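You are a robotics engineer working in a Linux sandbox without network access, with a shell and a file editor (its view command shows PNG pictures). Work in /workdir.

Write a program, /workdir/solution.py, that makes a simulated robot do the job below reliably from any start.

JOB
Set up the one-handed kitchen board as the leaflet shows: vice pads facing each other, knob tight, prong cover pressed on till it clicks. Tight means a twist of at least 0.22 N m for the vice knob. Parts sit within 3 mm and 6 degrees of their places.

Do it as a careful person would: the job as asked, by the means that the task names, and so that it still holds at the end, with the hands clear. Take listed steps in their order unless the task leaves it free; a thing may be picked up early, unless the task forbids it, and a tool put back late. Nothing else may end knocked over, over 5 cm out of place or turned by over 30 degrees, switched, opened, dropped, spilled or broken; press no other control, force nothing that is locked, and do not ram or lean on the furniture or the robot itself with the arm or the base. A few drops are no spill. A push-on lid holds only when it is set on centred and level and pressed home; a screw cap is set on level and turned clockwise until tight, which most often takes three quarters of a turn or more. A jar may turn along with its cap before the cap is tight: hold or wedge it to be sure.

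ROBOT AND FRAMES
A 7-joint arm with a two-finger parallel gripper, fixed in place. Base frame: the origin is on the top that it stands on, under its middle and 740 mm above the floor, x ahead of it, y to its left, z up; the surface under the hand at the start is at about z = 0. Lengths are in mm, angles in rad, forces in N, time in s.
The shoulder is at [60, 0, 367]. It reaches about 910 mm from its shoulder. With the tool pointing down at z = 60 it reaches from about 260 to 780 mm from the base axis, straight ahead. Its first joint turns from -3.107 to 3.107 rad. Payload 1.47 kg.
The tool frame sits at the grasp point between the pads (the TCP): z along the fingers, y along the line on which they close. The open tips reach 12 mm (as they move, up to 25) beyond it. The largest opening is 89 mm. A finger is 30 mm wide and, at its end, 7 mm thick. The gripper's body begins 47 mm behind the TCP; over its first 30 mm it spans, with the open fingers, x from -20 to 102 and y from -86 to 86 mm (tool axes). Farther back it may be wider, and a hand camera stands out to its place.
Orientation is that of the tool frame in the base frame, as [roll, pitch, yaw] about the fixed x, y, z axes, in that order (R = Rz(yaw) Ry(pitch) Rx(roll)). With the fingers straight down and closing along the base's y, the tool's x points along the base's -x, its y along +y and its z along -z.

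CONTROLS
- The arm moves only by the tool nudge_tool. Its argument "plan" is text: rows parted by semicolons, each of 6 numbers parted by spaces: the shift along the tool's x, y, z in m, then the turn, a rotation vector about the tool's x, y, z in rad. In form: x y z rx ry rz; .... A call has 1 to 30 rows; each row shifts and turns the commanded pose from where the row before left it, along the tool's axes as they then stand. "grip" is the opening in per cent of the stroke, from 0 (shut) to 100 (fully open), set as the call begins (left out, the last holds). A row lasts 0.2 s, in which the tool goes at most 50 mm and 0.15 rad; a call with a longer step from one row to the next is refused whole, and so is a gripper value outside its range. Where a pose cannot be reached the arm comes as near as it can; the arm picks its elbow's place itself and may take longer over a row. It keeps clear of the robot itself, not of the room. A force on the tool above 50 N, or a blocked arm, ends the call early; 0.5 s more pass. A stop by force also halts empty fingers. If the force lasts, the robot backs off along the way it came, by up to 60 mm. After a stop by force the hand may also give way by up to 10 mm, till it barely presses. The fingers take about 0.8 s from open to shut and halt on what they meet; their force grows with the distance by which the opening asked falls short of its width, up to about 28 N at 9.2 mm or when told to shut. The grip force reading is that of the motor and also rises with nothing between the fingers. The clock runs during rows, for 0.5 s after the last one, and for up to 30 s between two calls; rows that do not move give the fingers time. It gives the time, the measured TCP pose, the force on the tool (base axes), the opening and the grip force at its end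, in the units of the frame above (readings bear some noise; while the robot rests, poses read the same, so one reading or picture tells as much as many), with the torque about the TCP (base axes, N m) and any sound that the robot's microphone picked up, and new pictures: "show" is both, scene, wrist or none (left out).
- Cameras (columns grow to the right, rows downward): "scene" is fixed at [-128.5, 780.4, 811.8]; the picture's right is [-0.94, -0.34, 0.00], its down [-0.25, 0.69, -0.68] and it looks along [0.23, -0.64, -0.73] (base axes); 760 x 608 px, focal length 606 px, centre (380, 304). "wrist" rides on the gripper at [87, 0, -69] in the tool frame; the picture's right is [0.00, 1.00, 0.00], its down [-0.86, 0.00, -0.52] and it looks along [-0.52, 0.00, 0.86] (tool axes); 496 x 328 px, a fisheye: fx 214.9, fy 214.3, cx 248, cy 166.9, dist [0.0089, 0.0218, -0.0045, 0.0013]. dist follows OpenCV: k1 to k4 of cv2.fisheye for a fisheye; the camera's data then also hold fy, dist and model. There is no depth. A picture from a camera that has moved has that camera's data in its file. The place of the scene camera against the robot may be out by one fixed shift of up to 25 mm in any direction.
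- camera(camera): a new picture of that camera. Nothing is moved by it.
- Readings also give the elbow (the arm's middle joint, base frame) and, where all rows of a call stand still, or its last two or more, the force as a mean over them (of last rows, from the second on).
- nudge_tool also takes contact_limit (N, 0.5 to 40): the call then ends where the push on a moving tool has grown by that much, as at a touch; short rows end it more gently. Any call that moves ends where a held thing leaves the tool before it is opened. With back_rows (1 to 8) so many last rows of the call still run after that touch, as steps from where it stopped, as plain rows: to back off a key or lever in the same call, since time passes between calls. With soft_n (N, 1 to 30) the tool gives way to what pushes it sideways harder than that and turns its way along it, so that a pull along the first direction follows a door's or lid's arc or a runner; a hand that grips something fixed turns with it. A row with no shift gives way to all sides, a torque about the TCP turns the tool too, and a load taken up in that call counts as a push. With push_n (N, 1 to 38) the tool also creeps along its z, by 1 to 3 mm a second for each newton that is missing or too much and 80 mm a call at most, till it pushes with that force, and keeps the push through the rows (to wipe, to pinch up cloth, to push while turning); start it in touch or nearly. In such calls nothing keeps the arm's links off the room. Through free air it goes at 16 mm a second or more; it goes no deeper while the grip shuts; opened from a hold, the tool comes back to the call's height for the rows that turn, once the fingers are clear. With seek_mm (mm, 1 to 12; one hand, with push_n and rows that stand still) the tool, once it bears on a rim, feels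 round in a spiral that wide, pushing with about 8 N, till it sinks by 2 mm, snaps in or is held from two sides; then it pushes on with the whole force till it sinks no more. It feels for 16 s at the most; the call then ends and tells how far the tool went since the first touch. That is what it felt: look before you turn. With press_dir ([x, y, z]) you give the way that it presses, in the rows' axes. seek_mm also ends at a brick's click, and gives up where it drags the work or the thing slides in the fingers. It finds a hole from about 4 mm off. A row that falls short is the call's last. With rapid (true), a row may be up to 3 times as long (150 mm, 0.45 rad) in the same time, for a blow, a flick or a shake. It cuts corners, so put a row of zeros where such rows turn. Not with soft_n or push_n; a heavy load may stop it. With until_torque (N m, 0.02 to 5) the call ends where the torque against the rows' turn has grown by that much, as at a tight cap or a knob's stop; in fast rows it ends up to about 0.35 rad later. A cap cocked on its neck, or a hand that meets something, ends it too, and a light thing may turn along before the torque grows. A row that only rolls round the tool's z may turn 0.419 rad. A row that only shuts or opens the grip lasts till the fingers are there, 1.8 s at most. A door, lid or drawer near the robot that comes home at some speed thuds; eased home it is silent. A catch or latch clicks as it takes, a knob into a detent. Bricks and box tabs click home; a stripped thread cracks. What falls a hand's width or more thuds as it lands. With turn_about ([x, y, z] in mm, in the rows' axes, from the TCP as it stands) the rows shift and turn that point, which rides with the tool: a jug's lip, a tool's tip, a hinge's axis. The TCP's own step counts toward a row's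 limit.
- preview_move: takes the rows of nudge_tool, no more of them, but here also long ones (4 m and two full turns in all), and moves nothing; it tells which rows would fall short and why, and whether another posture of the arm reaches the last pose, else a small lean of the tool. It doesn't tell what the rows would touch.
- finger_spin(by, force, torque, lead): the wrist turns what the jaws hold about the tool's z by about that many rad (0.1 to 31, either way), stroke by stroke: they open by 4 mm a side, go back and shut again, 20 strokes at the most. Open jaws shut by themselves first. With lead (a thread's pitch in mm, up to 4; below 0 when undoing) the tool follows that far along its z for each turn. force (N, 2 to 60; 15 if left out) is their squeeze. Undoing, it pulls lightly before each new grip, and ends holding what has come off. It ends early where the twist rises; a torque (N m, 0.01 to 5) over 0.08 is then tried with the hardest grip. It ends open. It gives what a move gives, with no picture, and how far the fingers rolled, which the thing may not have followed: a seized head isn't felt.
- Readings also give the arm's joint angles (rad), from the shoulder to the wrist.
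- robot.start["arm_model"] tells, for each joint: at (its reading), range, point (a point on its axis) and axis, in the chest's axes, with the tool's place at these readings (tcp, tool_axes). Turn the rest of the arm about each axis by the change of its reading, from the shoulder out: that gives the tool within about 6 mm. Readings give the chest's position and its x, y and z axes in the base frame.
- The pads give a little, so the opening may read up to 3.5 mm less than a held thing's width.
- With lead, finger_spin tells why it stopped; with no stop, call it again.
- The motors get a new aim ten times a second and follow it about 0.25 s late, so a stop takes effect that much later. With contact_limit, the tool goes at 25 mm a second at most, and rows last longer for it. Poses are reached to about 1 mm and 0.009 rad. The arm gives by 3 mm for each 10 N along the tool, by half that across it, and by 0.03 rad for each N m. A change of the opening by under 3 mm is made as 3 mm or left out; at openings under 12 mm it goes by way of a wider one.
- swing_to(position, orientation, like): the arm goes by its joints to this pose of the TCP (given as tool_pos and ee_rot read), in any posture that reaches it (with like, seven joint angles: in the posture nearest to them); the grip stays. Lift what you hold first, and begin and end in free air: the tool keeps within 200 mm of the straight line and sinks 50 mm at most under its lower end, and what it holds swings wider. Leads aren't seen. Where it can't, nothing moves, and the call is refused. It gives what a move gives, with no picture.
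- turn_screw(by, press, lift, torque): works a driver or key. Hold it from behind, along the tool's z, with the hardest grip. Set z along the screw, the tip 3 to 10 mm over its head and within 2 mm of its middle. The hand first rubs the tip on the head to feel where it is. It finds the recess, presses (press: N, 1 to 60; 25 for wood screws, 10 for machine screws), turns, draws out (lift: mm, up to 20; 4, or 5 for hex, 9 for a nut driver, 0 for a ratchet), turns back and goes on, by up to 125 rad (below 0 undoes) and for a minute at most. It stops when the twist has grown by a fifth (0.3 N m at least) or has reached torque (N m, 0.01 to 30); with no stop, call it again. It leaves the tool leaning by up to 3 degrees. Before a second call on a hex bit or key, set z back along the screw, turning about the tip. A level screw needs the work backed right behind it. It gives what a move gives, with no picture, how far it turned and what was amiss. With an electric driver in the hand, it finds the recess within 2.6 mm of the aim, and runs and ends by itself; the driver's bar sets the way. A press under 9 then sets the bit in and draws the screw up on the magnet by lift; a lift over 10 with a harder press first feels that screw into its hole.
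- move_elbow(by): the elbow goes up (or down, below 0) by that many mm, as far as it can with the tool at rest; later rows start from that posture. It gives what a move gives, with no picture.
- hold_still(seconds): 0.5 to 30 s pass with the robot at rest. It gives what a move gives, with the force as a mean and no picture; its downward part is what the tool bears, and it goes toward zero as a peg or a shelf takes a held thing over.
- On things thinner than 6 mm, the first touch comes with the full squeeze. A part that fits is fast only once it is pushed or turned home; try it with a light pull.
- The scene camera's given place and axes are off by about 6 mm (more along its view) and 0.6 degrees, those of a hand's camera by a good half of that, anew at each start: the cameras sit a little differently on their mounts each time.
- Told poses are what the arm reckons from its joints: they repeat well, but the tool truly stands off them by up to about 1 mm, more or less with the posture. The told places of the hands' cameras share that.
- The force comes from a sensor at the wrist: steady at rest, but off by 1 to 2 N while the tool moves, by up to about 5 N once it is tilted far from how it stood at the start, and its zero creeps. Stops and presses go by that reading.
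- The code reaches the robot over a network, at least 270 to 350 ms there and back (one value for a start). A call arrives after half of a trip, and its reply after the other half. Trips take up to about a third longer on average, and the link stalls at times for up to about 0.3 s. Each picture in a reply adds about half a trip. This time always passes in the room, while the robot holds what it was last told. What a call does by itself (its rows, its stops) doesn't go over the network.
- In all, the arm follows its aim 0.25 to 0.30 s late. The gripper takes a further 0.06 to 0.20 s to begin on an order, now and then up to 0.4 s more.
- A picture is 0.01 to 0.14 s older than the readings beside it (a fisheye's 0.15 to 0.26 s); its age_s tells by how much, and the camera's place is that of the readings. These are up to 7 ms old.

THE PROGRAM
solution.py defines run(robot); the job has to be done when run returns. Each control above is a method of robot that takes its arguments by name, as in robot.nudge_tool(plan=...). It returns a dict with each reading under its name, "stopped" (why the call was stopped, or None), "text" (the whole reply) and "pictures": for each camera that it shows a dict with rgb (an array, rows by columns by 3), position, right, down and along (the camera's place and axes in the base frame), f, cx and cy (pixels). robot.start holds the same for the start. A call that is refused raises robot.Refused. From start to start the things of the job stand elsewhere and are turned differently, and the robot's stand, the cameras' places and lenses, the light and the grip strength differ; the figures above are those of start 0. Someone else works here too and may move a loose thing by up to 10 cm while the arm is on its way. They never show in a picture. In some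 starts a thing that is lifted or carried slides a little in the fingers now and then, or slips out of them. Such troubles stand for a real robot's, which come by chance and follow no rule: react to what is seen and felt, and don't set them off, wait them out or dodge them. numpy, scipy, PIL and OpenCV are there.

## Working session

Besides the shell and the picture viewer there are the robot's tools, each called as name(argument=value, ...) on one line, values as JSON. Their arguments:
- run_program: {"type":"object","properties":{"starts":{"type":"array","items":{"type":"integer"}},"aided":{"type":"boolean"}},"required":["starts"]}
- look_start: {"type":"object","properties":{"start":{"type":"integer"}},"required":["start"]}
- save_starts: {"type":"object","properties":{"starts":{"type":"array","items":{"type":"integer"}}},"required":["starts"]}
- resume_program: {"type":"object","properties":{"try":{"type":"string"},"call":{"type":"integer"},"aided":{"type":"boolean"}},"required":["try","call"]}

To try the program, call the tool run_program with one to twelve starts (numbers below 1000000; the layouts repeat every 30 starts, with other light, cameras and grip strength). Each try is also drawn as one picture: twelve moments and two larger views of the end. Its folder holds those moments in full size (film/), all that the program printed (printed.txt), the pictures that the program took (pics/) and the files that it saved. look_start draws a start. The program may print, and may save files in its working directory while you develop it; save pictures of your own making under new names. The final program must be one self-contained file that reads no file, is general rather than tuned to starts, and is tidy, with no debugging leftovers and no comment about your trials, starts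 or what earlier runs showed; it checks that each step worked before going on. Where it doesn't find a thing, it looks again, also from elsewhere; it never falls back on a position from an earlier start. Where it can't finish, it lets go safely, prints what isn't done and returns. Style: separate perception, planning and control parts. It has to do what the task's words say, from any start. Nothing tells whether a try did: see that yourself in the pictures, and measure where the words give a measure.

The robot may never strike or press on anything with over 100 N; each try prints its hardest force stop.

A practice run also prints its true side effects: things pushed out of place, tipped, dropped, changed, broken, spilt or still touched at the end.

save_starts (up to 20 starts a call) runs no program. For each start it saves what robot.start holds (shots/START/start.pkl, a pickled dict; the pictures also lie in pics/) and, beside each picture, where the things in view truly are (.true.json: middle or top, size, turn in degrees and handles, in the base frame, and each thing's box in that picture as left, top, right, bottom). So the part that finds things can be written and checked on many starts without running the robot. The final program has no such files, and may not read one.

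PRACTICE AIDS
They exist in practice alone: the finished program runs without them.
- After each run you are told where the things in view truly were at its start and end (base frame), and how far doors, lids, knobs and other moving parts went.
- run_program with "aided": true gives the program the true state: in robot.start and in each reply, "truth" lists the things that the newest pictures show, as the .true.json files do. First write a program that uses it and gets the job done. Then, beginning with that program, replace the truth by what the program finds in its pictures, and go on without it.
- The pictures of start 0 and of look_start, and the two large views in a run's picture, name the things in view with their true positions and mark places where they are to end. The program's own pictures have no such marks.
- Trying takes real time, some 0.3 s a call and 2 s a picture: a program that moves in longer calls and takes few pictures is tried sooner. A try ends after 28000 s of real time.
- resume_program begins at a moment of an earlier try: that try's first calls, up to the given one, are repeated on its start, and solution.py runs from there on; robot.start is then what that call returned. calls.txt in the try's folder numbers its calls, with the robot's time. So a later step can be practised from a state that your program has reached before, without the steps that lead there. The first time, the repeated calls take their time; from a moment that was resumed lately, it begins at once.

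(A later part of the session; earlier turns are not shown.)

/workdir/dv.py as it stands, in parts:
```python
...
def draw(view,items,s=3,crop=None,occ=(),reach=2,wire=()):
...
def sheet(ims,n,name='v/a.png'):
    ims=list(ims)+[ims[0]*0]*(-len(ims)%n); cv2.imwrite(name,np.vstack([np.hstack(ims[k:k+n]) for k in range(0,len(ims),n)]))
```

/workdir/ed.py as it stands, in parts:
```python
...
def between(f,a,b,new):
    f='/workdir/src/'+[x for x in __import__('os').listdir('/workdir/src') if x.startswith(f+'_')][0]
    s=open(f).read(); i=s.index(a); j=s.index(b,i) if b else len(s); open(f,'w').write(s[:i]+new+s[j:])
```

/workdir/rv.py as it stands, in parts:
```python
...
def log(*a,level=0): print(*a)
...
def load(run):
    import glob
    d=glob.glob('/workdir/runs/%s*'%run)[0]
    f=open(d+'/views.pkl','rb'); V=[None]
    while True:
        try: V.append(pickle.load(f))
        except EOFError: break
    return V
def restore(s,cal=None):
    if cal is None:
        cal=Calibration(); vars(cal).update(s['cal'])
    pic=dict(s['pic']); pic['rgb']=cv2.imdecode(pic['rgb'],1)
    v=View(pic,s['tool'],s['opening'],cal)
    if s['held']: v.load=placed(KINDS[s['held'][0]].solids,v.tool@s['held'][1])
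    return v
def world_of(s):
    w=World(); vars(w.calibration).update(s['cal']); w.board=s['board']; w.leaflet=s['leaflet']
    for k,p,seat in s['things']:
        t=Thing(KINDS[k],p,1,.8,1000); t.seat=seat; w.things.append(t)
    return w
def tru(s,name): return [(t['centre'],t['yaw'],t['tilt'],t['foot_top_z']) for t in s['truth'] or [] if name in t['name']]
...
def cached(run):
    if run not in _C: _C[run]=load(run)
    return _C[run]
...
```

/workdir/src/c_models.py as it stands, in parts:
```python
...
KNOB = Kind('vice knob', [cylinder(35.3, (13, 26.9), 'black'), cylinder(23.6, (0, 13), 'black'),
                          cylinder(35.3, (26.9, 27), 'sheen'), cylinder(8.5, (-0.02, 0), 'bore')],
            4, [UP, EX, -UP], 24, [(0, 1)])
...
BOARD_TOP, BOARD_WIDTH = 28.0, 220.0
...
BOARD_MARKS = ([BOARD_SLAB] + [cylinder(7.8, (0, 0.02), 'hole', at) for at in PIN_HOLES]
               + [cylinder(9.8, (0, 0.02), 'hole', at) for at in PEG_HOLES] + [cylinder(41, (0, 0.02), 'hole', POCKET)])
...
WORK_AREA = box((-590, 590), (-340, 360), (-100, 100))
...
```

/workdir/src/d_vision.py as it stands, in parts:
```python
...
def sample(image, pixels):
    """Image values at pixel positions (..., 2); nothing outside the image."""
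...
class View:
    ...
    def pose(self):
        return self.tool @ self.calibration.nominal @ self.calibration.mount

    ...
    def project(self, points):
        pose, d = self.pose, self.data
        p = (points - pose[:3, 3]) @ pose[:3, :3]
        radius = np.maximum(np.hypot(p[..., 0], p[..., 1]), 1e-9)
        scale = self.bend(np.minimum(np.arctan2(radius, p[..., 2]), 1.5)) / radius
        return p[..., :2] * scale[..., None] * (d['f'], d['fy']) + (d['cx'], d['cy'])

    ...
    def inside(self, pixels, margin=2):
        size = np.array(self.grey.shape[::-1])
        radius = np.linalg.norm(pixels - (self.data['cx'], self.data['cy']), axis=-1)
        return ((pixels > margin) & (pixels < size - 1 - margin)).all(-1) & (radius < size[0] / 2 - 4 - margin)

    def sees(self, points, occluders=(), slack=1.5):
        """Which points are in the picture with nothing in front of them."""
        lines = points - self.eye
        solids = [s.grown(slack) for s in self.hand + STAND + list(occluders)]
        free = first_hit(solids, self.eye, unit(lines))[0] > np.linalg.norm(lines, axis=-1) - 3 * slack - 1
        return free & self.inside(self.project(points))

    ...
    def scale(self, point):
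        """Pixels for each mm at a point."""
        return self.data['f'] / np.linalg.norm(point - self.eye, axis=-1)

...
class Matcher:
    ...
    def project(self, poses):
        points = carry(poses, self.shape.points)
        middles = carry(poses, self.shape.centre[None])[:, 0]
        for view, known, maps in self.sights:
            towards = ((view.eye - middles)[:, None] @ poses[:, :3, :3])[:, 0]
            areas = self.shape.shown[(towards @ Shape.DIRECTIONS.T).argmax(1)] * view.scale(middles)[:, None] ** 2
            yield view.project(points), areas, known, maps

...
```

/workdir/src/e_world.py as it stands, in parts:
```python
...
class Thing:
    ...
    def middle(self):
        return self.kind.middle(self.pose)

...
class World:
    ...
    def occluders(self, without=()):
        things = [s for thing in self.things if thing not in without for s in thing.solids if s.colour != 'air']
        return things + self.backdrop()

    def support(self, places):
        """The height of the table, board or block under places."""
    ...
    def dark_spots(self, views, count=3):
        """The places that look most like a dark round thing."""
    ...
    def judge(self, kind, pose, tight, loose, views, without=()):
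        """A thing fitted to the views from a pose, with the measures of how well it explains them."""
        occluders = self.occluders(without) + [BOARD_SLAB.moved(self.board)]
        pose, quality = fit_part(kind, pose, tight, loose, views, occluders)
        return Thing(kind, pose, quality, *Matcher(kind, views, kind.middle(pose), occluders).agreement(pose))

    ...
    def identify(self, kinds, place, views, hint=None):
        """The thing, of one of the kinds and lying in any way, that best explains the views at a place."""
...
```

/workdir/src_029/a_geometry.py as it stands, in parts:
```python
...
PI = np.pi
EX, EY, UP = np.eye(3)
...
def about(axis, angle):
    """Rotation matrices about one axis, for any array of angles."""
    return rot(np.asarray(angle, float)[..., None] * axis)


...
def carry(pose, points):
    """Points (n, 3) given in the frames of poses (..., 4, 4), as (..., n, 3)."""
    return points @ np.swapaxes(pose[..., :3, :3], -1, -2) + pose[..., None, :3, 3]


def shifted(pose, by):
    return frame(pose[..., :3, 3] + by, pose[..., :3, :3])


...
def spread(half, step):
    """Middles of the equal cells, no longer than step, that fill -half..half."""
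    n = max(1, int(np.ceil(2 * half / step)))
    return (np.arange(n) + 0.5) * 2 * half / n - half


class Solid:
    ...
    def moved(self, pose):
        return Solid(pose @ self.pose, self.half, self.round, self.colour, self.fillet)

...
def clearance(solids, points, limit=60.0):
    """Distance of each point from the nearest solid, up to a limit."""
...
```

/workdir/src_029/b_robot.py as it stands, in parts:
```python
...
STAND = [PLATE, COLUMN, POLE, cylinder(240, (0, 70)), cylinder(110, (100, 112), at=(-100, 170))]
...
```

View /workdir/v/a.png

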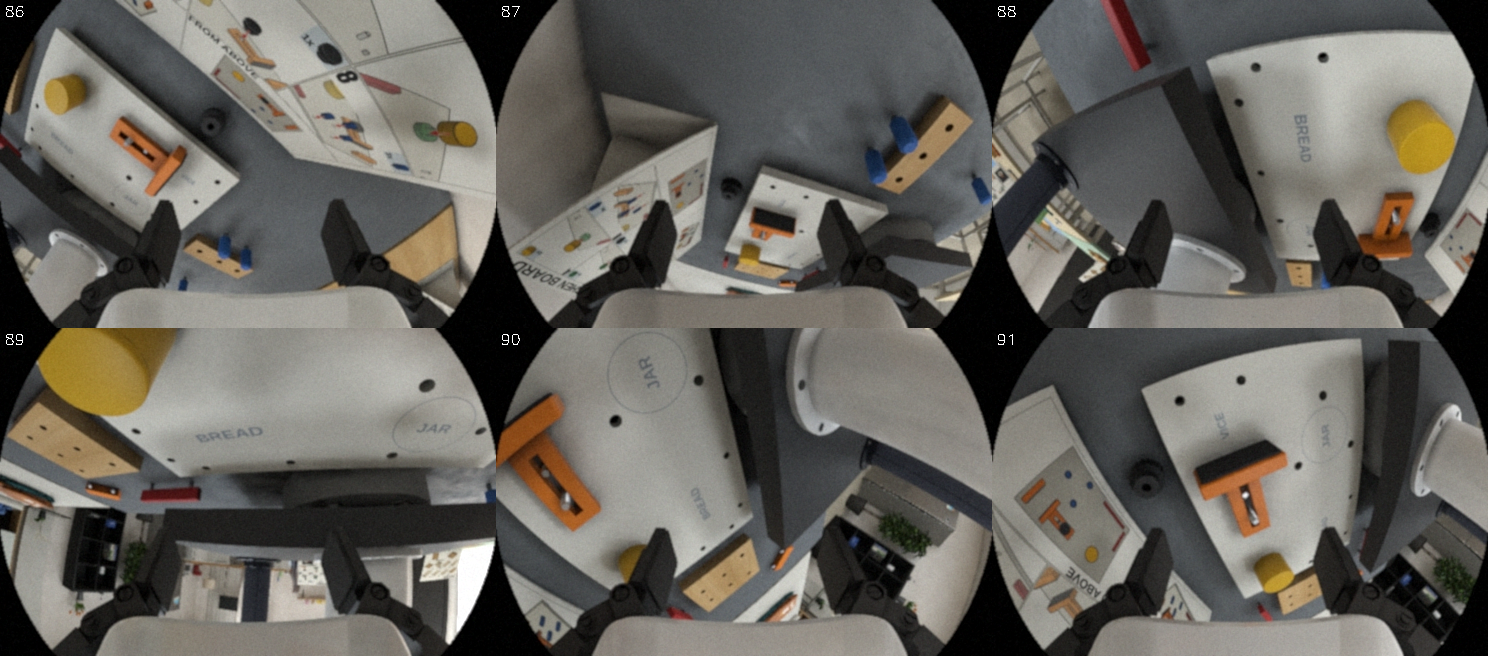

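```bash
cd /workdir && cat > q.py <<'EOF'
from rv import *
V=cached('034_start11')
w=world_of(V[86])
views=[restore(V[k],w.calibration) for k in (86,87)]
sp=w.dark_spots(views,6)
print(sp)
for s in sp[:4]:
    t=w.identify([KNOB],s,views)
    print(s.round(),t.middle.round(1),t.pose[2,:3].round(1),t.quality,t.agreement,t.pixels)
t=w.identify([KNOB],np.array([382,-51,22.]),views)
print(t.middle.round(1),t.pose[2,:3].round(1),t.quality,t.agreement,t.pixels)
EOF
OMP_NUM_THREADS=1 python q.py; sed -n 60,200p src/d_vision.py
```

```text
[array([ 206.152, -291.669,   22.   ]), array([ 205.954, -223.669,   22.   ]), array([145.06 ,  84.155,  49.684]), array([ 205.838, -183.67 ,   22.   ]), array([ 181.745, -151.739,   22.   ]), array([105.025,  96.039,  22.   ])]
  
   vice kn up[ 1. -0. -0.] q-0.18 a0.10 p727 | vice kn up[ 1. -0. -0.] q0.11 a0.14 p760 | vice kn up[ 1. -0. -0.] q-0.63 a0.34 p309 | vice kn up[1. 0. 0.] q-0.24 a0.13 p699 | vice kn up[-0.  0. -1.] q-0.02 a0.11 p541 | vice kn up[0. 0. 1.] q-0.43 a0.08 p509 |
[ 206. -292.   22.] [ 211.3 -288.8   17.6] [ 1. -0. -0.] 0.1077529706039424 0.1439631257140942 760.9651315129921
  
   vice kn up[1. 0. 0.] q-0.52 a0.21 p468 | vice kn up[ 1.  0. -0.] q-0.27 a0.33 p371 | vice kn up[1. 0. 0.] q-0.32 a0.31 p367 | vice kn up[ 1. -0. -0.] q-0.49 a0.15 p532 | vice kn up[ 0. -0.  1.] q-0.33 a0.22 p402 | vice kn up[ 0.  0. -1.] q-0.71 a0.17 p393 |
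   vice kn up[1. 0. 0.] q-0.29 a0.09 p326 | vice kn up[ 1. -0.  0.] q0.08 a0.18 p418 | vice kn up[1. 0. 0.] q-0.17 a0.35 p398 | vice kn up[ 1. -0.  0.] q0.34 a0.17 p386 | vice kn up[ 1.  0. -0.] q0.09 a0.18 p417 |
   vice kn up[ 0.3  0.7 -0.6] q-0.37 a0.60 p286 | vice kn up[-0.7  0.5 -0.5] q-0.43 a0.38 p363 | vice kn up[ 0.7 -0.1 -0.7] q-0.52 a0.34 p416 |
[ 206. -224.   22.] [ 210.8 -216.6   17.6] [ 1. -0.  0.] 0.3350468515150513 0.16791958655798248 386.9589061046794
  
   vice kn up[ 1. -0.  0.] q0.11 a0.65 p472 | vice kn up[ 1.  0. -0.] q0.19 a0.62 p485 | vice kn up[ 1.  0. -0.] q0.28 a0.64 p470 | vice kn up[ 1. -0. -0.] q0.18 a0.68 p383 | vice kn up[ 0. -0.  1.] q0.15 a0.48 p459 | vice kn up[-0.  0. -1.] q0.06 a0.65 p320 |
[145.  84.  50.] [139.5 121.5  45.7] [ 1.  0. -0.] 0.2839584666408971 0.6365579323908575 470.8187450581896
  
   vice kn up[ 1. -0.  0.] q-0.27 a0.25 p436 | vice kn up[ 1. -0. -0.] q-0.42 a0.26 p374 | vice kn up[ 1.  0. -0.] q-0.50 a0.26 p457 | vice kn up[0. 0. 1.] q-0.38 a0.22 p480 | vice kn up[ 1. -0. -0.] q-0.14 a0.25 p411 | vice kn up[ 0.  0. -1.] q-0.05 a0.12 p591 |
[ 206. -184.   22.] [ 199.8 -217.1   17.6] [ 1. -0. -0.] -0.13536331107989355 0.25121602070823473 411.8256158269742
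  
   vice kn up[-0. -0.  1.] q0.28 a0.67 p1150 | vice kn up[ 0. -0. -1.] q0.65 a0.61 p1206 | vice kn up[ 1. -0. -0.] q0.20 a0.59 p1127 | vice kn up[ 1. -0.  0.] q0.12 a0.60 p1084 | vice kn up[1. 0. 0.] q0.12 a0.60 p954 | vice kn up[ 1.  0. -0.] q0.16 a0.59 p978 |
[381.4 -50.5   9. ] [ 0. -0. -1.] 0.6507229162881403 0.6119905748044752 1206.0460199641839
        return self.tool @ self.calibration.nominal @ self.calibration.mount

    @property
    def eye(self):
        return self.pose[:3, 3]

    def bend(self, angle):
        k, square = self.data['dist'], angle * angle
        return angle * (1 + square * (k[0] + square * (k[1] + square * (k[2] + square * k[3]))))

    def project(self, points):
        pose, d = self.pose, self.data
        p = (points - pose[:3, 3]) @ pose[:3, :3]
        radius = np.maximum(np.hypot(p[..., 0], p[..., 1]), 1e-9)
        scale = self.bend(np.minimum(np.arctan2(radius, p[..., 2]), 1.5)) / radius
        return p[..., :2] * scale[..., None] * (d['f'], d['fy']) + (d['cx'], d['cy'])

    def rays(self, pixels):
        d = self.data
        p = (pixels - (d['cx'], d['cy'])) / (d['f'], d['fy'])
        angle = np.interp(np.linalg.norm(p, axis=-1), self.bend(self.angles), self.angles)[..., None]
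        return np.concatenate([unit(p) * np.sin(angle), np.cos(angle)], -1) @ self.pose[:3, :3].T

    def inside(self, pixels, margin=2):
        size = np.array(self.grey.shape[::-1])
        radius = np.linalg.norm(pixels - (self.data['cx'], self.data['cy']), axis=-1)
        return ((pixels > margin) & (pixels < size - 1 - margin)).all(-1) & (radius < size[0] / 2 - 4 - margin)

    def sees(self, points, occluders=(), slack=1.5):
        """Which points are in the picture with nothing in front of them."""
        lines = points - self.eye
        solids = [s.grown(slack) for s in self.hand + STAND + list(occluders)]
        free = first_hit(solids, self.eye, unit(lines))[0] > np.linalg.norm(lines, axis=-1) - 3 * slack - 1
        return free & self.inside(self.project(points))

    def onto_level(self, pixels, height):
        rays = self.rays(pixels)
        return self.eye + rays * ((height - self.eye[2]) / np.minimum(rays[..., 2], -1e-3))[..., None]

    def scale(self, point):
        """Pixels for each mm at a point."""
        return self.data['f'] / np.linalg.norm(point - self.eye, axis=-1)

    def tint(self, colour):
        """For each pixel, from -1 to 1: how much it speaks for this hue. Deep shade says little."""
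        if colour not in self.tints:
            middle, width, least = HUES[colour]
            tests = [ramp(-np.abs((self.hue - middle + 180) % 360 - 180), -width, 3),
                     ramp(self.saturation, least, 0.08), ramp(self.chroma, 0.05, 0.02)]
            if colour == 'wood':
                tests += [ramp(-self.saturation, -0.62, 0.06), ramp(self.chroma, 0.1, 0.03)]
            self.tints[colour] = np.maximum(np.minimum.reduce(tests), -np.clip((self.value - 0.1) / 0.12, 0.05, 1))
        return self.tints[colour]

    def evidence(self, colour, region):
        """The same for any colour of a model; greys are judged against the plain ground in a region."""
        if colour in HUES:
            return self.tint(colour)
        if colour in ('white', 'dim'):
            light = self.rgb.min(2)
            white = ramp(light / np.percentile(light, 95), 0.62, 0.12)
            return white if colour == 'white' else -white
        if colour == 'hole':
            return np.full_like(self.grey, 0.5)
        plain = ramp(-self.chroma, -0.1, 0.03)
        ground = np.median(np.r_[self.value[region & (plain > 0)], 0.4])
        contrast = np.log((self.value + 0.03) / (ground + 0.03))
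        if colour == 'steel':
            contrast = np.abs(contrast) if ground > 0.65 else contrast
            return np.minimum(np.clip(contrast / 0.15 - 0.7, -0.7, 1.5), plain + 0.5)
        return np.minimum(np.clip(-contrast / 0.3 - (0.4 if colour == 'sheen' else 0.9), -1, 0.7), plain)


class Matcher:
    """Scores poses of a shape by the colours that the views show where it would be."""

    def __init__(self, shape, views, around, occluders, span=None):
        self.shape, self.sights = shape, []
        span = shape.radius + 45 if span is None else span
        for view in views:
            rows, columns = np.mgrid[0:view.grey.shape[0]:2, 0:view.grey.shape[1]:2]
            pixels = np.stack([columns, rows], -1) + 0.5
            reach = span * view.scale(around) * 1.4 + 3
            near = view.inside(pixels) & (np.linalg.norm(pixels - view.project(around), axis=-1) < reach)
            if not near.any():
                continue
            known = np.zeros(near.shape, np.float32)
            known[near] = view.sees(view.onto_level(pixels[near], around[2]), occluders)
            known = cv2.resize(known, view.grey.shape[::-1], interpolation=cv2.INTER_NEAREST)
            maps = [(shape.colours == c, (view.evidence(c, known > 0) * known).astype(np.float32))
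                    for c in np.unique(shape.colours)]
            self.sights.append((view, known, maps))

    def project(self, poses):
        points = carry(poses, self.shape.points)
        middles = carry(poses, self.shape.centre[None])[:, 0]
        for view, known, maps in self.sights:
            towards = ((view.eye - middles)[:, None] @ poses[:, :3, :3])[:, 0]
            areas = self.shape.shown[(towards @ Shape.DIRECTIONS.T).argmax(1)] * view.scale(middles)[:, None] ** 2
            yield view.project(points), areas, known, maps

    def scores(self, poses):
        """Pixels that agree with each pose, less those that do not."""
        total = np.zeros(len(poses))
        for pixels, areas, _, maps in self.project(poses):
            for patches, evidence in maps:
                total += (sample(evidence, pixels[:, patches]) * areas[:, patches]).sum(1)
        return total

    def agreement(self, pose):
        """The share, from -1 to 1, of the pixels in sight that agree with the pose, and their number."""
        seen = sum((sample(known, pixels) * areas).sum() for pixels, areas, known, _ in self.project(pose[None]))
        return self.scores(pose[None])[0] / max(seen, 1.0), seen

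    def search(self, poses, scatter, rounds=5, keep=8, brood=10):
        """For each group of poses (g, n, 4, 4), the best pose and its score after random steps of a shrinking size."""
        rng, groups = np.random.default_rng(1), np.arange(len(poses))
        centre, back = frame(self.shape.centre), frame(-self.shape.centre)
        scores = self.scores(poses.reshape(-1, 4, 4)).reshape(len(poses), -1)
        for k in range(rounds):
            best = groups[:, None], np.argsort(-scores, 1)[:, :keep]
            parents = np.repeat(poses[best], brood, 1)
            young = nudged(parents @ centre, rng.normal(size=parents.shape[:2] + (6,)) * scatter * 0.65 ** k) @ back
            poses = np.concatenate([poses[best], young], 1)
            scores = np.concatenate([scores[best], self.scores(young.reshape(-1, 4, 4)).reshape(len(poses), -1)], 1)
        return poses[groups, scores.argmax(1)], scores.max(1)


def edge_channel(colour, other):
    """Weights on red, green and blue that fall across the border from one colour to the other."""
    if colour in CHROMA and other != colour:
        return CHROMA[colour]
    if colour in GREYS and other in CHROMA:
        return -np.array(CHROMA[other])
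    if colour in GREYS and other in GREYS and colour != other:
        return np.full(3, np.sign(GREYS.index(colour) - GREYS.index(other)) / 3)
    return np.zeros(3)


class Edges:
    """Points on the outlines of placed solids, and how far from them one view shows the outlines."""
```

```bash
cd /workdir && cat > q.py <<'EOF'
from rv import *
V=cached('034_start11')
w=world_of(V[86])
views=[restore(V[k],w.calibration) for k in (86,87)]
print([t.kind.name+str(t.middle.round()) for t in w.things])
places=np.array([(382+dx,-51+dy,22.) for dx in (-4,0,4) for dy in (-4,0,4)])
known=w.occluders()
print(clearance(known+STAND,places,20))
ring = about(UP, np.arange(12) * PI / 6)[:, :, 0]
for view in views:
    print('sees',view.sees(places,known,6),view.scale(places)[0])
    grey = np.log(view.value + 0.03)
    shades = [sample(grey, view.project(places[:, None] + r * ring)) for r in (12, 15, 18, 26)]
    d=shades[3] - np.minimum.reduce(shades[:3])
    print(d[4].round(2))
    contrast = np.sort(np.minimum(d, 0.4), 1)[:, 1:6].mean(1)
    print(contrast, sample(view.value, view.project(places)), np.percentile(view.value,97))
# merit of the others
import types
src=open('src/e_world.py').read()
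sp=w.dark_spots(views,20); print(np.array(sp).round())
ims=[]
for v in views:
    im=draw(v,[],2)
    for i,s in enumerate(sp):
        p=(v.project(s)*2).astype(int); cv2.putText(im,str(i),tuple(p.tolist()),0,.6,(0,255,0),2)
    ims.append(im)
sheet(ims,2)
EOF
OMP_NUM_THREADS=1 python q.py
```

```text
['parts block[214. 338.  10.]', 'parts block[ 163. -245.   10.]', 'short bread guard[329. 334.  21.]', 'long bread guard[ 57. 282.  22.]', 'fixed vice jaw[ 60. 469.   8.]', 'jar peg[ 225. -209.   31.]', 'jar peg[ 224. -264.   31.]', 'jar peg[  14. -251.   31.]', 'prong holder[294. 135.  29.]', 'prong cover[294. 136.  47.]', 'sliding vice jaw[299. -22.  40.]']
[20. 20. 20. 20. 20. 20. 20. 20. 20.]
sees [ True  True  True  True  True  True  True  True  True] 0.7959426056405331
[ 0.66  0.72  0.6   0.34  0.12 -0.13  0.28 -0.26  0.05  0.27  0.61  0.63]
[0.11  0.151 0.184 0.05  0.116 0.081 0.014 0.03  0.029] [0.109 0.006 0.13  0.127 0.039 0.146 0.191 0.187 0.197] 0.72907317
sees [ True  True  True  True  True  True  True  True  True] 0.6189793734091532
[ 0.46  0.37  0.5   0.72  0.23 -0.09 -0.07  0.28  0.44 -0.05  0.11  0.95]
[0.013 0.074 0.095 0.046 0.098 0.152 0.144 0.143 0.074] [0.13  0.197 0.191 0.139 0.172 0.131 0.106 0.168 0.18 ] 0.69658387
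[[ 206. -292.   22.]
 [ 206. -224.   22.]
 [ 145.   84.   50.]
 [ 206. -184.   22.]
 [ 182. -152.   22.]
 [ 105.   96.   22.]
 [ 366.  -67.   22.]
 [ 249.  164.   50.]
 [ 357.   37.   22.]
 [ 357.  161.   22.]
 [ 106. -108.   22.]
 [ 401.  -47.   22.]
 [ 225.  248.   22.]
 [ 290.  -67.   50.]
 [ 217.  208.   50.]
 [ 153.   48.   50.]
 [ 322. -151.   22.]
 [ 357.   77.   22.]
 [ 361.   -3.   22.]
 [ 145.  188.   50.]]
```

View /workdir/v/a.png

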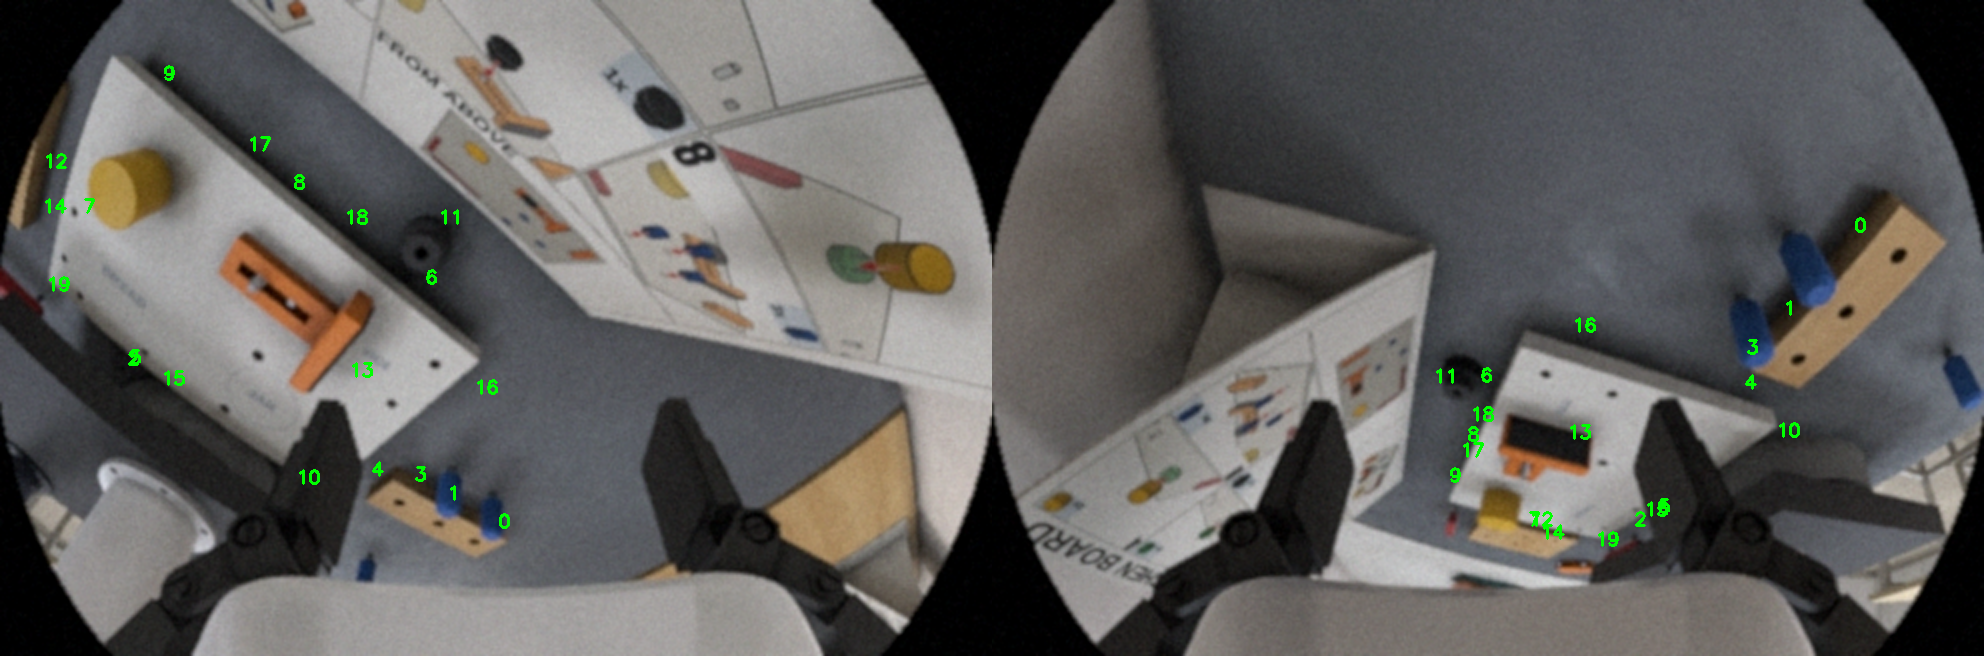

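```bash
cd /workdir && grep "admit vice knob" runs/034_start11/log0.txt | cut -c1-110; sed -n 190,204p src/g_grasps.py; sed -n 200,324p src/d_vision.py
```

```text
  49    89  19 admit vice knob [ 387.4 -148.9   17.9] [0. 0. 1.] q0.65 a0.67 p1800
 368   761  84 admit vice knob [ 387.9 -150.1   18. ] [-0.  0.  1.] q0.59 a0.65 p4194
 389   802  87 admit vice knob [139.5 121.5  45.7] [ 1.  0. -0.] q0.28 a0.64 p470
 397   820  90 admit vice knob [139.3 109.   45.3] [ 1.  0. -0.] q0.20 a0.66 p3132
 412   862  96 admit vice knob [139.6  87.5  45.5] [ 1.  0. -0.] q0.24 a0.67 p3190
 430   908 102 admit vice knob [138.7  86.3  45.3] [ 1.  0. -0.] q0.25 a0.68 p3091
 446   952 108 admit vice knob [139.5  78.5  45.3] [ 1. -0.  0.] q0.20 a0.67 p3785
 463   997 114 admit vice knob [138.1  72.   45.6] [1. 0. 0.] q0.24 a0.69 p3139
 482  1047 120 admit vice knob [140.4  81.8  46.2] [1. 0. 0.] q0.23 a0.65 p3485
 497  1092 126 admit vice knob [140.4  83.4  46.4] [1. 0. 0.] q0.23 a0.66 p3229
 514  1139 132 admit vice knob [139.   63.9  45.8] [ 1.  0. -0.] q0.21 a0.68 p3230
 531  1188 138 admit vice knob [140.5  83.9  46.1] [ 1.  0. -0.] q0.26 a0.68 p3425
 547  1234 144 admit vice knob [140.1  78.   45.4] [ 1. -0.  0.] q0.25 a0.67 p3287
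 564  1281 150 admit vice knob [139.4  63.   45.8] [ 1. -0. -0.] q0.23 a0.68 p3259
 580  1322 156 admit vice knob [140.1  81.8  46. ] [ 1. -0. -0.] q0.23 a0.66 p3300
 598  1368 162 admit vice knob [138.8  83.3  45.7] [1. 0. 0.] q0.22 a0.68 p3748

    def __init__(self, world):
        self.world, self.vetoes = world, []

    def elbow_room(self, thing):
        return clearance(self.world.solids([thing]) + STAND, thing.middle * (1, 1, 0) + 45 * UP, 100)

    def roofed(self, kind, pose):
        """Whether a part would strike the robot's stand or the leaflet on its way up."""
        points = carry(shifted(pose, np.outer((20, 45, 70, 95), UP)), kind.cloud)
        return clearance(STAND + self.world.backdrop(), points, 1).min() < 0

    def where_it_lies(self, thing, lean=1.1, shift=0.0):
        floor = self.world.support(thing.middle) if thing.lowest > 8 else 0.0
        pose = shifted(thing.pose, shift)
    """Points on the outlines of placed solids, and how far from them one view shows the outlines."""

    def __init__(self, solids, view, occluders, reach):
        solids = [s for s in solids if s.colour != 'air']
        step = 3.0 / view.scale(solids[0].pose[:3, 3])
        lines = [s.edges(step * (3 if s.half.max() > 100 else 1), view.eye) for s in solids]
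        points, tangents = (np.concatenate(column) for column in zip(*lines))
        owner = np.repeat(np.arange(len(solids)), [len(line[0]) for line in lines])
        rays = unit(points - view.eye)
        distance = np.linalg.norm(points - view.eye, axis=1)
        outward = unit(np.cross(rays, tangents))
        middles = np.array([s.pose[:3, 3] for s in solids])
        outward *= np.where(((points - middles[owner]) * outward).sum(1) < 0, -1, 1)[:, None]
        inner_depth, inner = first_hit(solids, view.eye, unit(points - 0.15 * outward - view.eye))
        scenery = solids + [s for s in occluders if s.colour == solids[0].colour]
        outer = first_hit(scenery, view.eye, unit(points + 0.3 * outward - view.eye))[1]
        colours = [s.colour for s in scenery] + [None]
        channels = np.array([[edge_channel(a.colour, b) for b in colours] for a in solids], float)[inner, outer]
        beside = points + outward / view.scale(points)[:, None]
        clear = view.sees(points, occluders, 0.3) & view.sees(beside, occluders, 0.3)
        keep = clear & (inner == owner) & channels.any(1) & (inner_depth > distance - 4)
        for k, solid in enumerate(solids):
            local = np.abs(outward[owner == k] @ solid.pose[:3, :3])
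            corner = np.hypot(local[:, 0], local[:, 1]) + local[:, 2] if solid.round else local.sum(1)
            points[owner == k] -= (solid.fillet * (corner - 1))[:, None] * outward[owner == k]
        self.points, outward, tangents = points[keep], outward[keep], tangents[keep]
        self.colours = np.array(colours, object)[owner[keep]]
        pixels = view.project(self.points)
        slopes = np.stack([view.project(self.points + 0.1 * axis) - pixels for axis in np.eye(3)], -1) / 0.1
        normals = unit((slopes @ tangents[..., None])[..., 0] @ np.array([[0, 1.0], [-1, 0]]))
        normals *= np.sign(((slopes @ outward[..., None])[..., 0] * normals).sum(1))[:, None]
        self.gradients = (normals[:, None] @ slopes)[:, 0]
        self.measure(view, pixels, normals, channels[keep], reach)

    def measure(self, view, pixels, normals, channels, reach):
        ticks = np.arange(-reach - 1.5, reach + 1.6, 0.5)
        profiles = sum(sample(view.rgb, pixels[:, None] + ticks[:, None] * normals[:, None]
                              + side * normals[:, None, ::-1] * (1, -1)) for side in (-0.7, 0, 0.7)) / 3
        profiles = (profiles * channels[:, None]).sum(-1)
        fall = profiles[:, :-4] + profiles[:, 1:-3] - profiles[:, 3:-1] - profiles[:, 4:]
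        ticks, rows = ticks[2:-2], np.arange(len(fall))
        peak = (fall[:, 1:-1] * np.exp(-0.5 * (ticks[1:-1] / (reach + 1)) ** 2)).argmax(1) + 1
        left, top, right = fall[rows, peak - 1], fall[rows, peak], fall[rows, peak + 1]
        curvature = np.minimum(left - 2 * top + right, -1e-6)
        self.misses = ticks[peak] + np.clip(0.25 * (left - right) / curvature, -0.5, 0.5)
        self.misses -= view.calibration.glare * ((self.colours == 'white') * 1.0 - (self.colours == 'hole'))
        self.weights = np.clip((top - 0.025) / 0.06, 0, 1) * (np.abs(self.misses) < reach + 0.25)

    def slopes(self, origin):
        """How the outlines move in the picture with a shift, and with a turn about the origin."""
        return np.hstack([self.gradients, np.cross(self.points - origin, self.gradients)])

    @property
    def close(self):
        return self.weights * (np.abs(self.misses) < 1.0)


def robust_step(slopes, edges, prior, sigma, reach):
    """Least squares step that gives little heed to stray misses and is drawn towards the prior."""
    misses, weights = np.concatenate([e.misses for e in edges]), np.concatenate([e.weights for e in edges])
    step, scale = np.zeros(len(prior)), 0.25 + 0.15 * reach
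    for k in range(6):
        w = weights / (1 + ((misses - slopes @ step) / (scale * (3 if k == 0 else 1))) ** 2)
        information = (slopes.T * w) @ slopes + np.diag(1 / sigma ** 2)
        step = np.linalg.solve(information, (slopes.T * w) @ misses + prior / sigma ** 2)
    return step


def fit_edges(solids, prior, sigma, views, occluders=(), reaches=(5, 3, 2, 1.5), axes=np.eye(3)):
    """The pose near the prior at which the solids' outlines lie on those in the views.

    sigma is the prior's spread along and about the given axes. Also gives the share of outline that fits.
    """
    pose, basis = prior, np.kron(np.eye(2), axes)
    for reach in reaches:
        edges = [Edges(placed(solids, pose), view, occluders, reach) for view in views]
        slopes = np.concatenate([e.slopes(pose[:3, 3]) for e in edges]) @ basis
        # Blur makes all outlines seem a little wider or narrower; a seventh unknown takes that up.
        step = robust_step(np.column_stack([slopes, np.ones(len(slopes))]), edges,
                           np.r_[offset(prior, pose) @ basis, 0], np.r_[sigma, 0.2], reach)
        pose = nudged(pose, basis @ step[:6])
    return pose, sum(e.close.sum() for e in edges) / max(len(slopes), 25)


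def fit_part(kind, pose, tight, loose, views, occluders, axes=np.eye(3), reaches=(5, 3, 2, 1.5)):
    """Fit a part within the tight spread, or within the loose one where that fits clearly better."""
    centred, prior = placed(kind.solids, frame(-kind.centre)), pose @ frame(kind.centre)
    pose, quality = fit_edges(centred, prior, tight, views, occluders, reaches, axes)
    if loose is not None:
        free, free_quality = fit_edges(centred, prior, loose, views, occluders, (8, *reaches), axes)
        if free_quality > quality + 0.08:
            pose, quality = free, free_quality
    return pose @ frame(-kind.centre), quality


def blemish(solid, end, view, occluders):
    """Above 0 where an end of a coloured cylinder has marks or a hollow, below 0 where it is plain; 0 if unseen."""
    radius, ring, face = solid.half[0], solid.ring(1.0), solid.pose @ frame(end * solid.half[2] * UP)
    rim, inner = carry(face, ring * (radius - 1.5)), carry(face, ring * np.arange(2, radius - 4)[:, None, None])
    facing = end * unit(view.eye - face[:3, 3]) @ face[:3, 2]
    if facing < 0.4 or view.scale(face[:3, 3]) < 0.6 or not view.sees(inner[-1], occluders).all():
        return 0.0
    chroma = np.log(cv2.GaussianBlur(view.chroma, (0, 0), 0.6) + 0.03)
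    fall = np.median(sample(chroma, view.project(rim))) - np.percentile(sample(chroma, view.project(inner)), 1)
    return float(np.clip(fall - 0.12, -0.25, 0.25))


def calibrate(board, views, occluders):
    """Correct the camera's mount from views of the board all round; gives the board's pose."""
    calibration = views[0].calibration
    sigma = np.array([20, 20, 1.0, 0.003, 0.003, 0.1, 4, 4, 4, 0.01, 0.01, 0.01, 0.3])
    level = frame((*board[:2, 3], BOARD_TOP), board[:3, :3])
    for reach in (8, 6, 4, 2, 1.5, 1.5):
        edges = [Edges(placed(BOARD_MARKS, board), view, occluders, reach) for view in views]
        slopes = np.concatenate([np.column_stack([
            e.slopes(board[:3, 3]), -e.slopes(view.eye) @ np.kron(np.eye(2), view.pose[:3, :3]),
            (e.colours == 'white') * 1.0 - (e.colours == 'hole')]) for e, view in zip(edges, views)])
        prior = np.r_[offset(level, board), offset(np.eye(4), calibration.mount), -calibration.glare]
        step = robust_step(slopes, edges, prior, sigma, reach)
        board = nudged(board, step[:6])
        calibration.mount = calibration.mount @ frame(step[6:9], rot(step[9:12]))
        calibration.glare += step[12]
    return board, sum(e.close.sum() for e in edges) / max(len(slopes), 25)
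```

```bash
cd /workdir && nproc && cat > q.py <<'EOF'
from rv import *
import glob,os
from multiprocessing import Pool
def merits(self, views, mode, count=10):
    x, y = np.meshgrid(spread(WORK_AREA.half[0], 4), spread(WORK_AREA.half[1], 4))
    places = carry(self.board @ WORK_AREA.pose, np.stack([x.ravel(), y.ravel(), 0 * x.ravel()], 1))
    places[:, 2] = self.support(places) + 22
    known, pocket = self.occluders(), BOARD_MARKS[-1].moved(shifted(self.board, 22 * UP))
    places = places[clearance(known + STAND + [pocket], places, 20) > 12]
    ring = about(UP, np.arange(12) * PI / 6)[:, :, 0]
    out={}
    pre=[]
    for view in views:
        seen = np.nonzero(view.inside(view.project(places), 8) & (view.scale(places) > 0.27))[0]
        seen = seen[view.sees(places[seen], known, 6)]
        grey = np.log(view.value + 0.03)
        shades = [sample(grey, view.project(places[seen, None] + r * ring)) for r in (12, 15, 18, 26)]
        cshades = [sample(view.chroma, view.project(places[seen, None] + r * ring)) for r in (12, 15, 18, 26)]
        pre.append((view,seen,grey,shades,cshades))
    for mode in range(5):
        total, weight = np.zeros(len(places)), np.full(len(places), 0.1)
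        for view,seen,grey,shades,cs in pre:
            if not len(seen): continue
            mid=sample(grey, view.project(places[seen]))
            table=np.median(np.r_[mid[places[seen,2]<25],-1])
            outer=shades[3]; inner=np.minimum.reduce(shades[:3])
            if mode in(1,3,4): outer=np.minimum(outer,table)
            if mode in(2,3,4): inner=np.minimum.reduce([np.where(c>0.1,0,s) for s,c in zip(shades[:3],cs)])
            d=np.sort(np.minimum(outer - inner, 0.4), 1)
            contrast = d[:, 1:6].mean(1) if mode<4 else d[:,1:9].mean(1)
            dark = sample(view.value, view.project(places[seen])) < 0.5 * np.percentile(view.value, 97)
            total[seen] += np.where(dark, contrast, -0.2) * view.scale(places[seen]) ** 2
            weight[seen] += view.scale(places[seen]) ** 2
        merit, spots = total / weight, []
        while len(spots) < count and merit.max() > 0.02:
            spots.append(places[merit.argmax()])
            merit[np.linalg.norm(places - spots[-1], axis=1) < 35] = 0
        out[mode]=spots
    return out
def work(run):
    V=load(run); res=[]; last=None; n=0
    for k in range(20,len(V)-1):
        s=V[k]
        if s['held'] or V[k+1]['held']: continue
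        T=tru(s,'knob'); T2=tru(V[k+1],'knob')
        if not T or not T2: continue
        c=np.array(T[0][0],float)
        if np.linalg.norm(c-T2[0][0])>2: continue
        key=tuple(c.round(-1))
        if key!=last: last=key; n=0
        w=world_of(s)
        if any(t.kind is KNOB and t.seat is not None for t in w.things): continue
        w.things=[t for t in w.things if t.kind is not KNOB]
        views=[restore(V[j],w.calibration) for j in (k,k+1)]
        if not all(v.scale(c)>0.45 and v.sees(c[None]+(0,0,8),w.occluders(),6)[0] for v in views): continue
        n+=1
        if n>3: continue
        o=merits(w,views,0)
        res.append((run,k,c,[next((i for i,p in enumerate(o[m]) if np.linalg.norm((p-c)[:2])<23),99) for m in o]))
    return res
runs=[os.path.basename(d) for d in sorted(glob.glob('runs/03[34]_start*'))]
with Pool(4) as p: R=sum(p.map(work,runs),[])
for r in R:
    if max(r[3])>0: print(*r)
A=np.array([r[3] for r in R]); print(len(A),(A==0).mean(0),(A<3).mean(0),(A<6).mean(0))
EOF
time OMP_NUM_THREADS=1 timeout 560 python q.py
```

```text
2
033_start0 137 [ 367. -194.   14.] [99, 99, 99, 99, 0]
033_start0 141 [ 367. -194.   14.] [99, 99, 99, 99, 99]
033_start0 189 [ 384. -114.   14.] [8, 0, 4, 0, 0]
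033_start0 190 [ 384. -114.   14.] [99, 99, 99, 8, 7]
033_start0 191 [ 384. -114.   14.] [99, 0, 5, 0, 99]
033_start0 207 [332.  14.  53.] [99, 99, 99, 99, 99]
033_start10 477 [ 200. -374.   14.] [99, 99, 99, 99, 99]
033_start11 79 [ 389. -150.   14.] [3, 2, 3, 2, 1]
033_start11 160 [ 389. -150.   14.] [99, 99, 99, 99, 3]
033_start11 164 [ 389. -150.   14.] [2, 0, 1, 0, 0]
033_start11 239 [ 385. -103.   18.] [2, 1, 1, 1, 0]
033_start11 240 [ 385. -103.   18.] [2, 2, 2, 2, 0]
033_start11 255 [ 385. -108.   18.] [3, 2, 2, 1, 0]
033_start11 256 [ 385. -108.   18.] [1, 1, 1, 1, 0]
033_start11 297 [ 391. -121.   18.] [1, 1, 1, 1, 0]
033_start11 311 [ 392. -129.   18.] [7, 4, 6, 3, 2]
033_start11 312 [ 392. -129.   18.] [4, 3, 2, 1, 1]
033_start11 318 [ 394. -134.   18.] [4, 2, 3, 1, 1]
033_start11 325 [ 395. -138.   18.] [3, 2, 3, 2, 1]
033_start11 326 [ 395. -138.   18.] [2, 2, 1, 2, 1]
033_start11 332 [ 396. -141.   18.] [3, 2, 2, 1, 0]
033_start11 346 [ 398. -148.   18.] [2, 1, 2, 1, 0]
033_start11 366 [ 401. -154.   18.] [2, 1, 1, 1, 0]
033_start11 377 [ 401. -158.   18.] [1, 0, 0, 0, 0]
033_start11 378 [ 401. -158.   18.] [1, 1, 1, 1, 0]
033_start2 288 [ 434. -554.   14.] [5, 2, 2, 2, 2]
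033_start2 636 [ 425. -370.   14.] [9, 99, 5, 99, 9]
033_start2 637 [ 425. -370.   14.] [4, 2, 1, 1, 0]
033_start2 671 [ 424. -379.   14.] [1, 1, 1, 0, 0]
033_start5 171 [ 154. -281.   14.] [2, 2, 2, 2, 1]
033_start5 418 [ 154. -281.   14.] [1, 2, 1, 2, 1]
033_start5 431 [ 261. -173.   14.] [2, 3, 1, 2, 1]
033_start5 432 [ 261. -173.   14.] [2, 1, 2, 1, 0]
033_start6 124 [-130. -239.   14.] [99, 99, 99, 99, 99]
033_start6 155 [ -33. -221.   34.] [1, 0, 1, 0, 0]
033_start6 157 [ -33. -221.   34.] [1, 2, 4, 2, 1]
034_start10 104 [ 266. -162.   18.] [1, 0, 1, 0, 0]
034_start10 122 [249. -98.  42.] [1, 1, 0, 0, 0]
034_start10 133 [355.  24.  53.] [99, 99, 99, 99, 99]
034_start11 34 [ 389. -150.   14.] [99, 3, 5, 2, 1]
034_start11 81 [ 389. -150.   14.] [2, 2, 1, 1, 1]
034_start11 86 [382. -51.  14.] [99, 8, 9, 7, 8]
034_start11 87 [382. -51.  14.] [99, 99, 99, 99, 3]
034_start2 111 [ 434. -554.   14.] [2, 1, 1, 1, 1]
034_start2 160 [ 350. -330.   53.] [99, 99, 99, 99, 99]
034_start5 121 [394. 293.  14.] [99, 99, 99, 99, 99]
034_start5 157 [437. -56.  53.] [99, 99, 99, 99, 99]
127 [0.63  0.677 0.646 0.693 0.78 ] [0.795 0.858 0.827 0.882 0.89 ] [0.858 0.89  0.89  0.89  0.906]
real	0m50.184s
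user	1m36.088s
sys	0m1.747s
```

```bash
cd /workdir && cat reg.py | head -50 && python - <<'EOF'
from ed import *
between('e','    def dark_spots(self','        x, y = np.meshgrid(spread(WORK_AREA','''    def dark_spots(self, views, count=6):
        """The places that look most like a round grey thing, darker than the table and than what is next to it."""
''') if False else None
EOF
cat ed.py
```

```text
import os; os.environ['OMP_NUM_THREADS']='1'
import sys,glob,multiprocessing as mp
import rv,dv
from rv import *
dv.log=lambda *a,level=0:None
def one(run):
    cv2.setNumThreads(1)
    f=open('/workdir/runs/%s/views.pkl'%run,'rb'); V=[None]
    n=int([l for l in open('/workdir/runs/%s/log0.txt'%run) if 'calibrated' in l][0].split()[2])
    for k in range(n+1): V.append(pickle.load(f))
    w=world_of(V[n+1]); w.things=[]
    views=[restore(V[k],w.calibration) for k in range(1,n+1)]
    T={}
    for k in range(1,n+1):
        for t in V[k]['truth'] or []: T[(t['name'],tuple(t['centre']))]=t
    t0=time.time(); w.detect(views); out=[]
    for t in w.things:
        c=carry(t.pose,boxc(t.kind)[None])[0]
        d=min([np.linalg.norm(c-x['centre']) for x in T.values() if t.kind.name in x['name']]+[999])
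        if d>5: out.append('OFF %s %.0f b%.2f'%(t.kind.name,d,t.belief))
    return '%s %.0fs missing %s %s'%(run,time.time()-t0,[k.name for k in w.missing()],out)
if __name__=='__main__':
    runs={}
    for d in sorted(glob.glob('/workdir/runs/0[2-9]*_start*/views.pkl')):
        r=d.split('/')[3]
        if os.path.getsize(d)>1e7: runs[r.split('_')[1]]=r
    with mp.Pool(4) as p:
        res=p.map(one,list(runs.values()))
    print(len(res),'runs; mean s',np.mean([float(r.split()[1][:-1]) for r in res]))
    for r in res:
        if 'missing [] []' not in r: print(r)
def sub(f,a,b,n=1):
    f='/workdir/src/'+[x for x in __import__('os').listdir('/workdir/src') if x.startswith(f+'_')][0]
    s=open(f).read(); assert a in s,(f,a); open(f,'w').write(s.replace(a,b,n))
def between(f,a,b,new):
    f='/workdir/src/'+[x for x in __import__('os').listdir('/workdir/src') if x.startswith(f+'_')][0]
    s=open(f).read(); i=s.index(a); j=s.index(b,i) if b else len(s); open(f,'w').write(s[:i]+new+s[j:])
```

```bash
cd /workdir && python - <<'EOF'
from ed import *
between('e','    def dark_spots(self','    def judge(self','''    def dark_spots(self, views, count=5):
        """The places that look most like a round grey thing, darker than the table and than what is next to it."""
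        x, y = np.meshgrid(spread(WORK_AREA.half[0], 4), spread(WORK_AREA.half[1], 4))
        places = carry(self.board @ WORK_AREA.pose, np.stack([x.ravel(), y.ravel(), 0 * x.ravel()], 1))
        places[:, 2] = self.support(places) + 22
        known, pocket = self.occluders(), BOARD_MARKS[-1].moved(shifted(self.board, 22 * UP))
        places = places[clearance(known + STAND + [pocket], places, 20) > 12]
        ring = about(UP, np.arange(12) * PI / 6)[:, :, 0]
        total, weight = np.zeros(len(places)), np.full(len(places), 0.1)
        for view in views:
            seen = np.nonzero(view.inside(view.project(places), 8) & (view.scale(places) > 0.27))[0]
            seen = seen[view.sees(places[seen], known, 6)]
            grey = np.where(view.chroma > 0.1, 0, np.log(view.value + 0.03)).astype(np.float32)
            middle, *rim, beside = (sample(grey, view.project(places[seen, None] + r * ring))
                                    for r in (0, 12, 15, 18, 26))
            table = np.median(np.r_[middle[places[seen, 2] < BOARD_TOP, 0], -1])
            contrast = np.sort(np.minimum(beside, table) - np.minimum.reduce(rim), 1)[:, 1:9]
            dark = sample(view.value, view.project(places[seen])) < 0.5 * np.percentile(view.value, 97)
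            total[seen] += np.where(dark, np.minimum(contrast, 0.4).mean(1), -0.2) * view.scale(places[seen]) ** 2
            weight[seen] += view.scale(places[seen]) ** 2
        merit, spots = total / weight, []
        while len(spots) < count and merit.max() > 0.02:
            spots.append(places[merit.argmax()])
            merit[np.linalg.norm(places - spots[-1], axis=1) < 35] = 0
        return spots

''')
EOF
cat > q.py <<'EOF'
from rv import *
import glob,os
from multiprocessing import Pool
def work(run):
    V=load(run); res=[]; last=None; n=0
    for k in range(20,len(V)-1):
        s=V[k]
        if s['held'] or V[k+1]['held']: continue
        T=tru(s,'knob'); T2=tru(V[k+1],'knob')
        if not T or not T2: continue
        c=np.array(T[0][0],float)
        if np.linalg.norm(c-T2[0][0])>2 or c[2]>50: continue
        key=tuple(c.round(-1))
        if key!=last: last=key; n=0
        w=world_of(s)
        if any(t.kind is KNOB and t.seat is not None for t in w.things): continue
        w.things=[t for t in w.things if t.kind is not KNOB]
        views=[restore(V[j],w.calibration) for j in (k,k+1)]
        if not all(v.scale(c)>0.45 and v.sees(c[None]+(0,0,8),w.occluders(),6)[0] for v in views): continue
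        n+=1
        if n>3: continue
        o=w.dark_spots(views,12)
        res.append((run,k,c,next((i for i,p in enumerate(o) if np.linalg.norm((p-c)[:2])<23),99)))
    return res
runs=[os.path.basename(d) for d in sorted(glob.glob('runs/03[34]_start*'))]
with Pool(2) as p: R=sum(p.map(work,runs),[])
for r in R:
    if r[3]>1: print(*r)
A=np.array([r[3] for r in R]); print(len(A),(A==0).mean(0),(A<3).mean(0),(A<6).mean(0))
EOF
time OMP_NUM_THREADS=1 timeout 560 python q.py
```

```text
033_start0 141 [ 367. -194.   14.] 99
033_start0 190 [ 384. -114.   14.] 4
033_start0 191 [ 384. -114.   14.] 99
033_start10 477 [ 200. -374.   14.] 99
033_start11 160 [ 389. -150.   14.] 3
033_start11 311 [ 392. -129.   18.] 3
033_start11 325 [ 395. -138.   18.] 2
033_start11 326 [ 395. -138.   18.] 2
033_start11 366 [ 401. -154.   18.] 2
033_start2 288 [ 434. -554.   14.] 2
033_start2 636 [ 425. -370.   14.] 10
033_start6 124 [-130. -239.   14.] 99
034_start11 34 [ 389. -150.   14.] 3
034_start11 86 [382. -51.  14.] 8
034_start11 87 [382. -51.  14.] 2
034_start5 121 [394. 293.  14.] 99
123 0.7723577235772358 0.9105691056910569 0.943089430894309
real	0m41.939s
user	1m14.899s
sys	0m0.772s
```

```bash
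cd /workdir && cat > q.py <<'EOF'
from rv import *
ims=[]
for run,k in (('034_start11',86),('033_start0',190),('033_start2',636),('033_start0',141)):
    V=load(run); w=world_of(V[k]); w.things=[t for t in w.things if t.kind is not KNOB]
    views=[restore(V[j],w.calibration) for j in (k,k+1)]
    sp=w.dark_spots(views,12); c=np.array(tru(V[k],'knob')[0][0])
    for v in views:
        im=draw(v,[],1.5)
        for i,s in enumerate(sp):
            p=(v.project(s)*1.5).astype(int); cv2.circle(im,tuple(p.tolist()),2,(0,255,0),-1); cv2.putText(im,str(i),tuple(p.tolist()),0,.5,(0,255,0),1)
        cv2.circle(im,tuple((v.project(c)*1.5).astype(int).tolist()),40,(0,0,255),1)
        ims.append(im)
sheet(ims,2)
EOF
time OMP_NUM_THREADS=1 timeout 560 python q.py
```

```text
real	0m2.993s
user	0m2.751s
sys	0m0.247s
```

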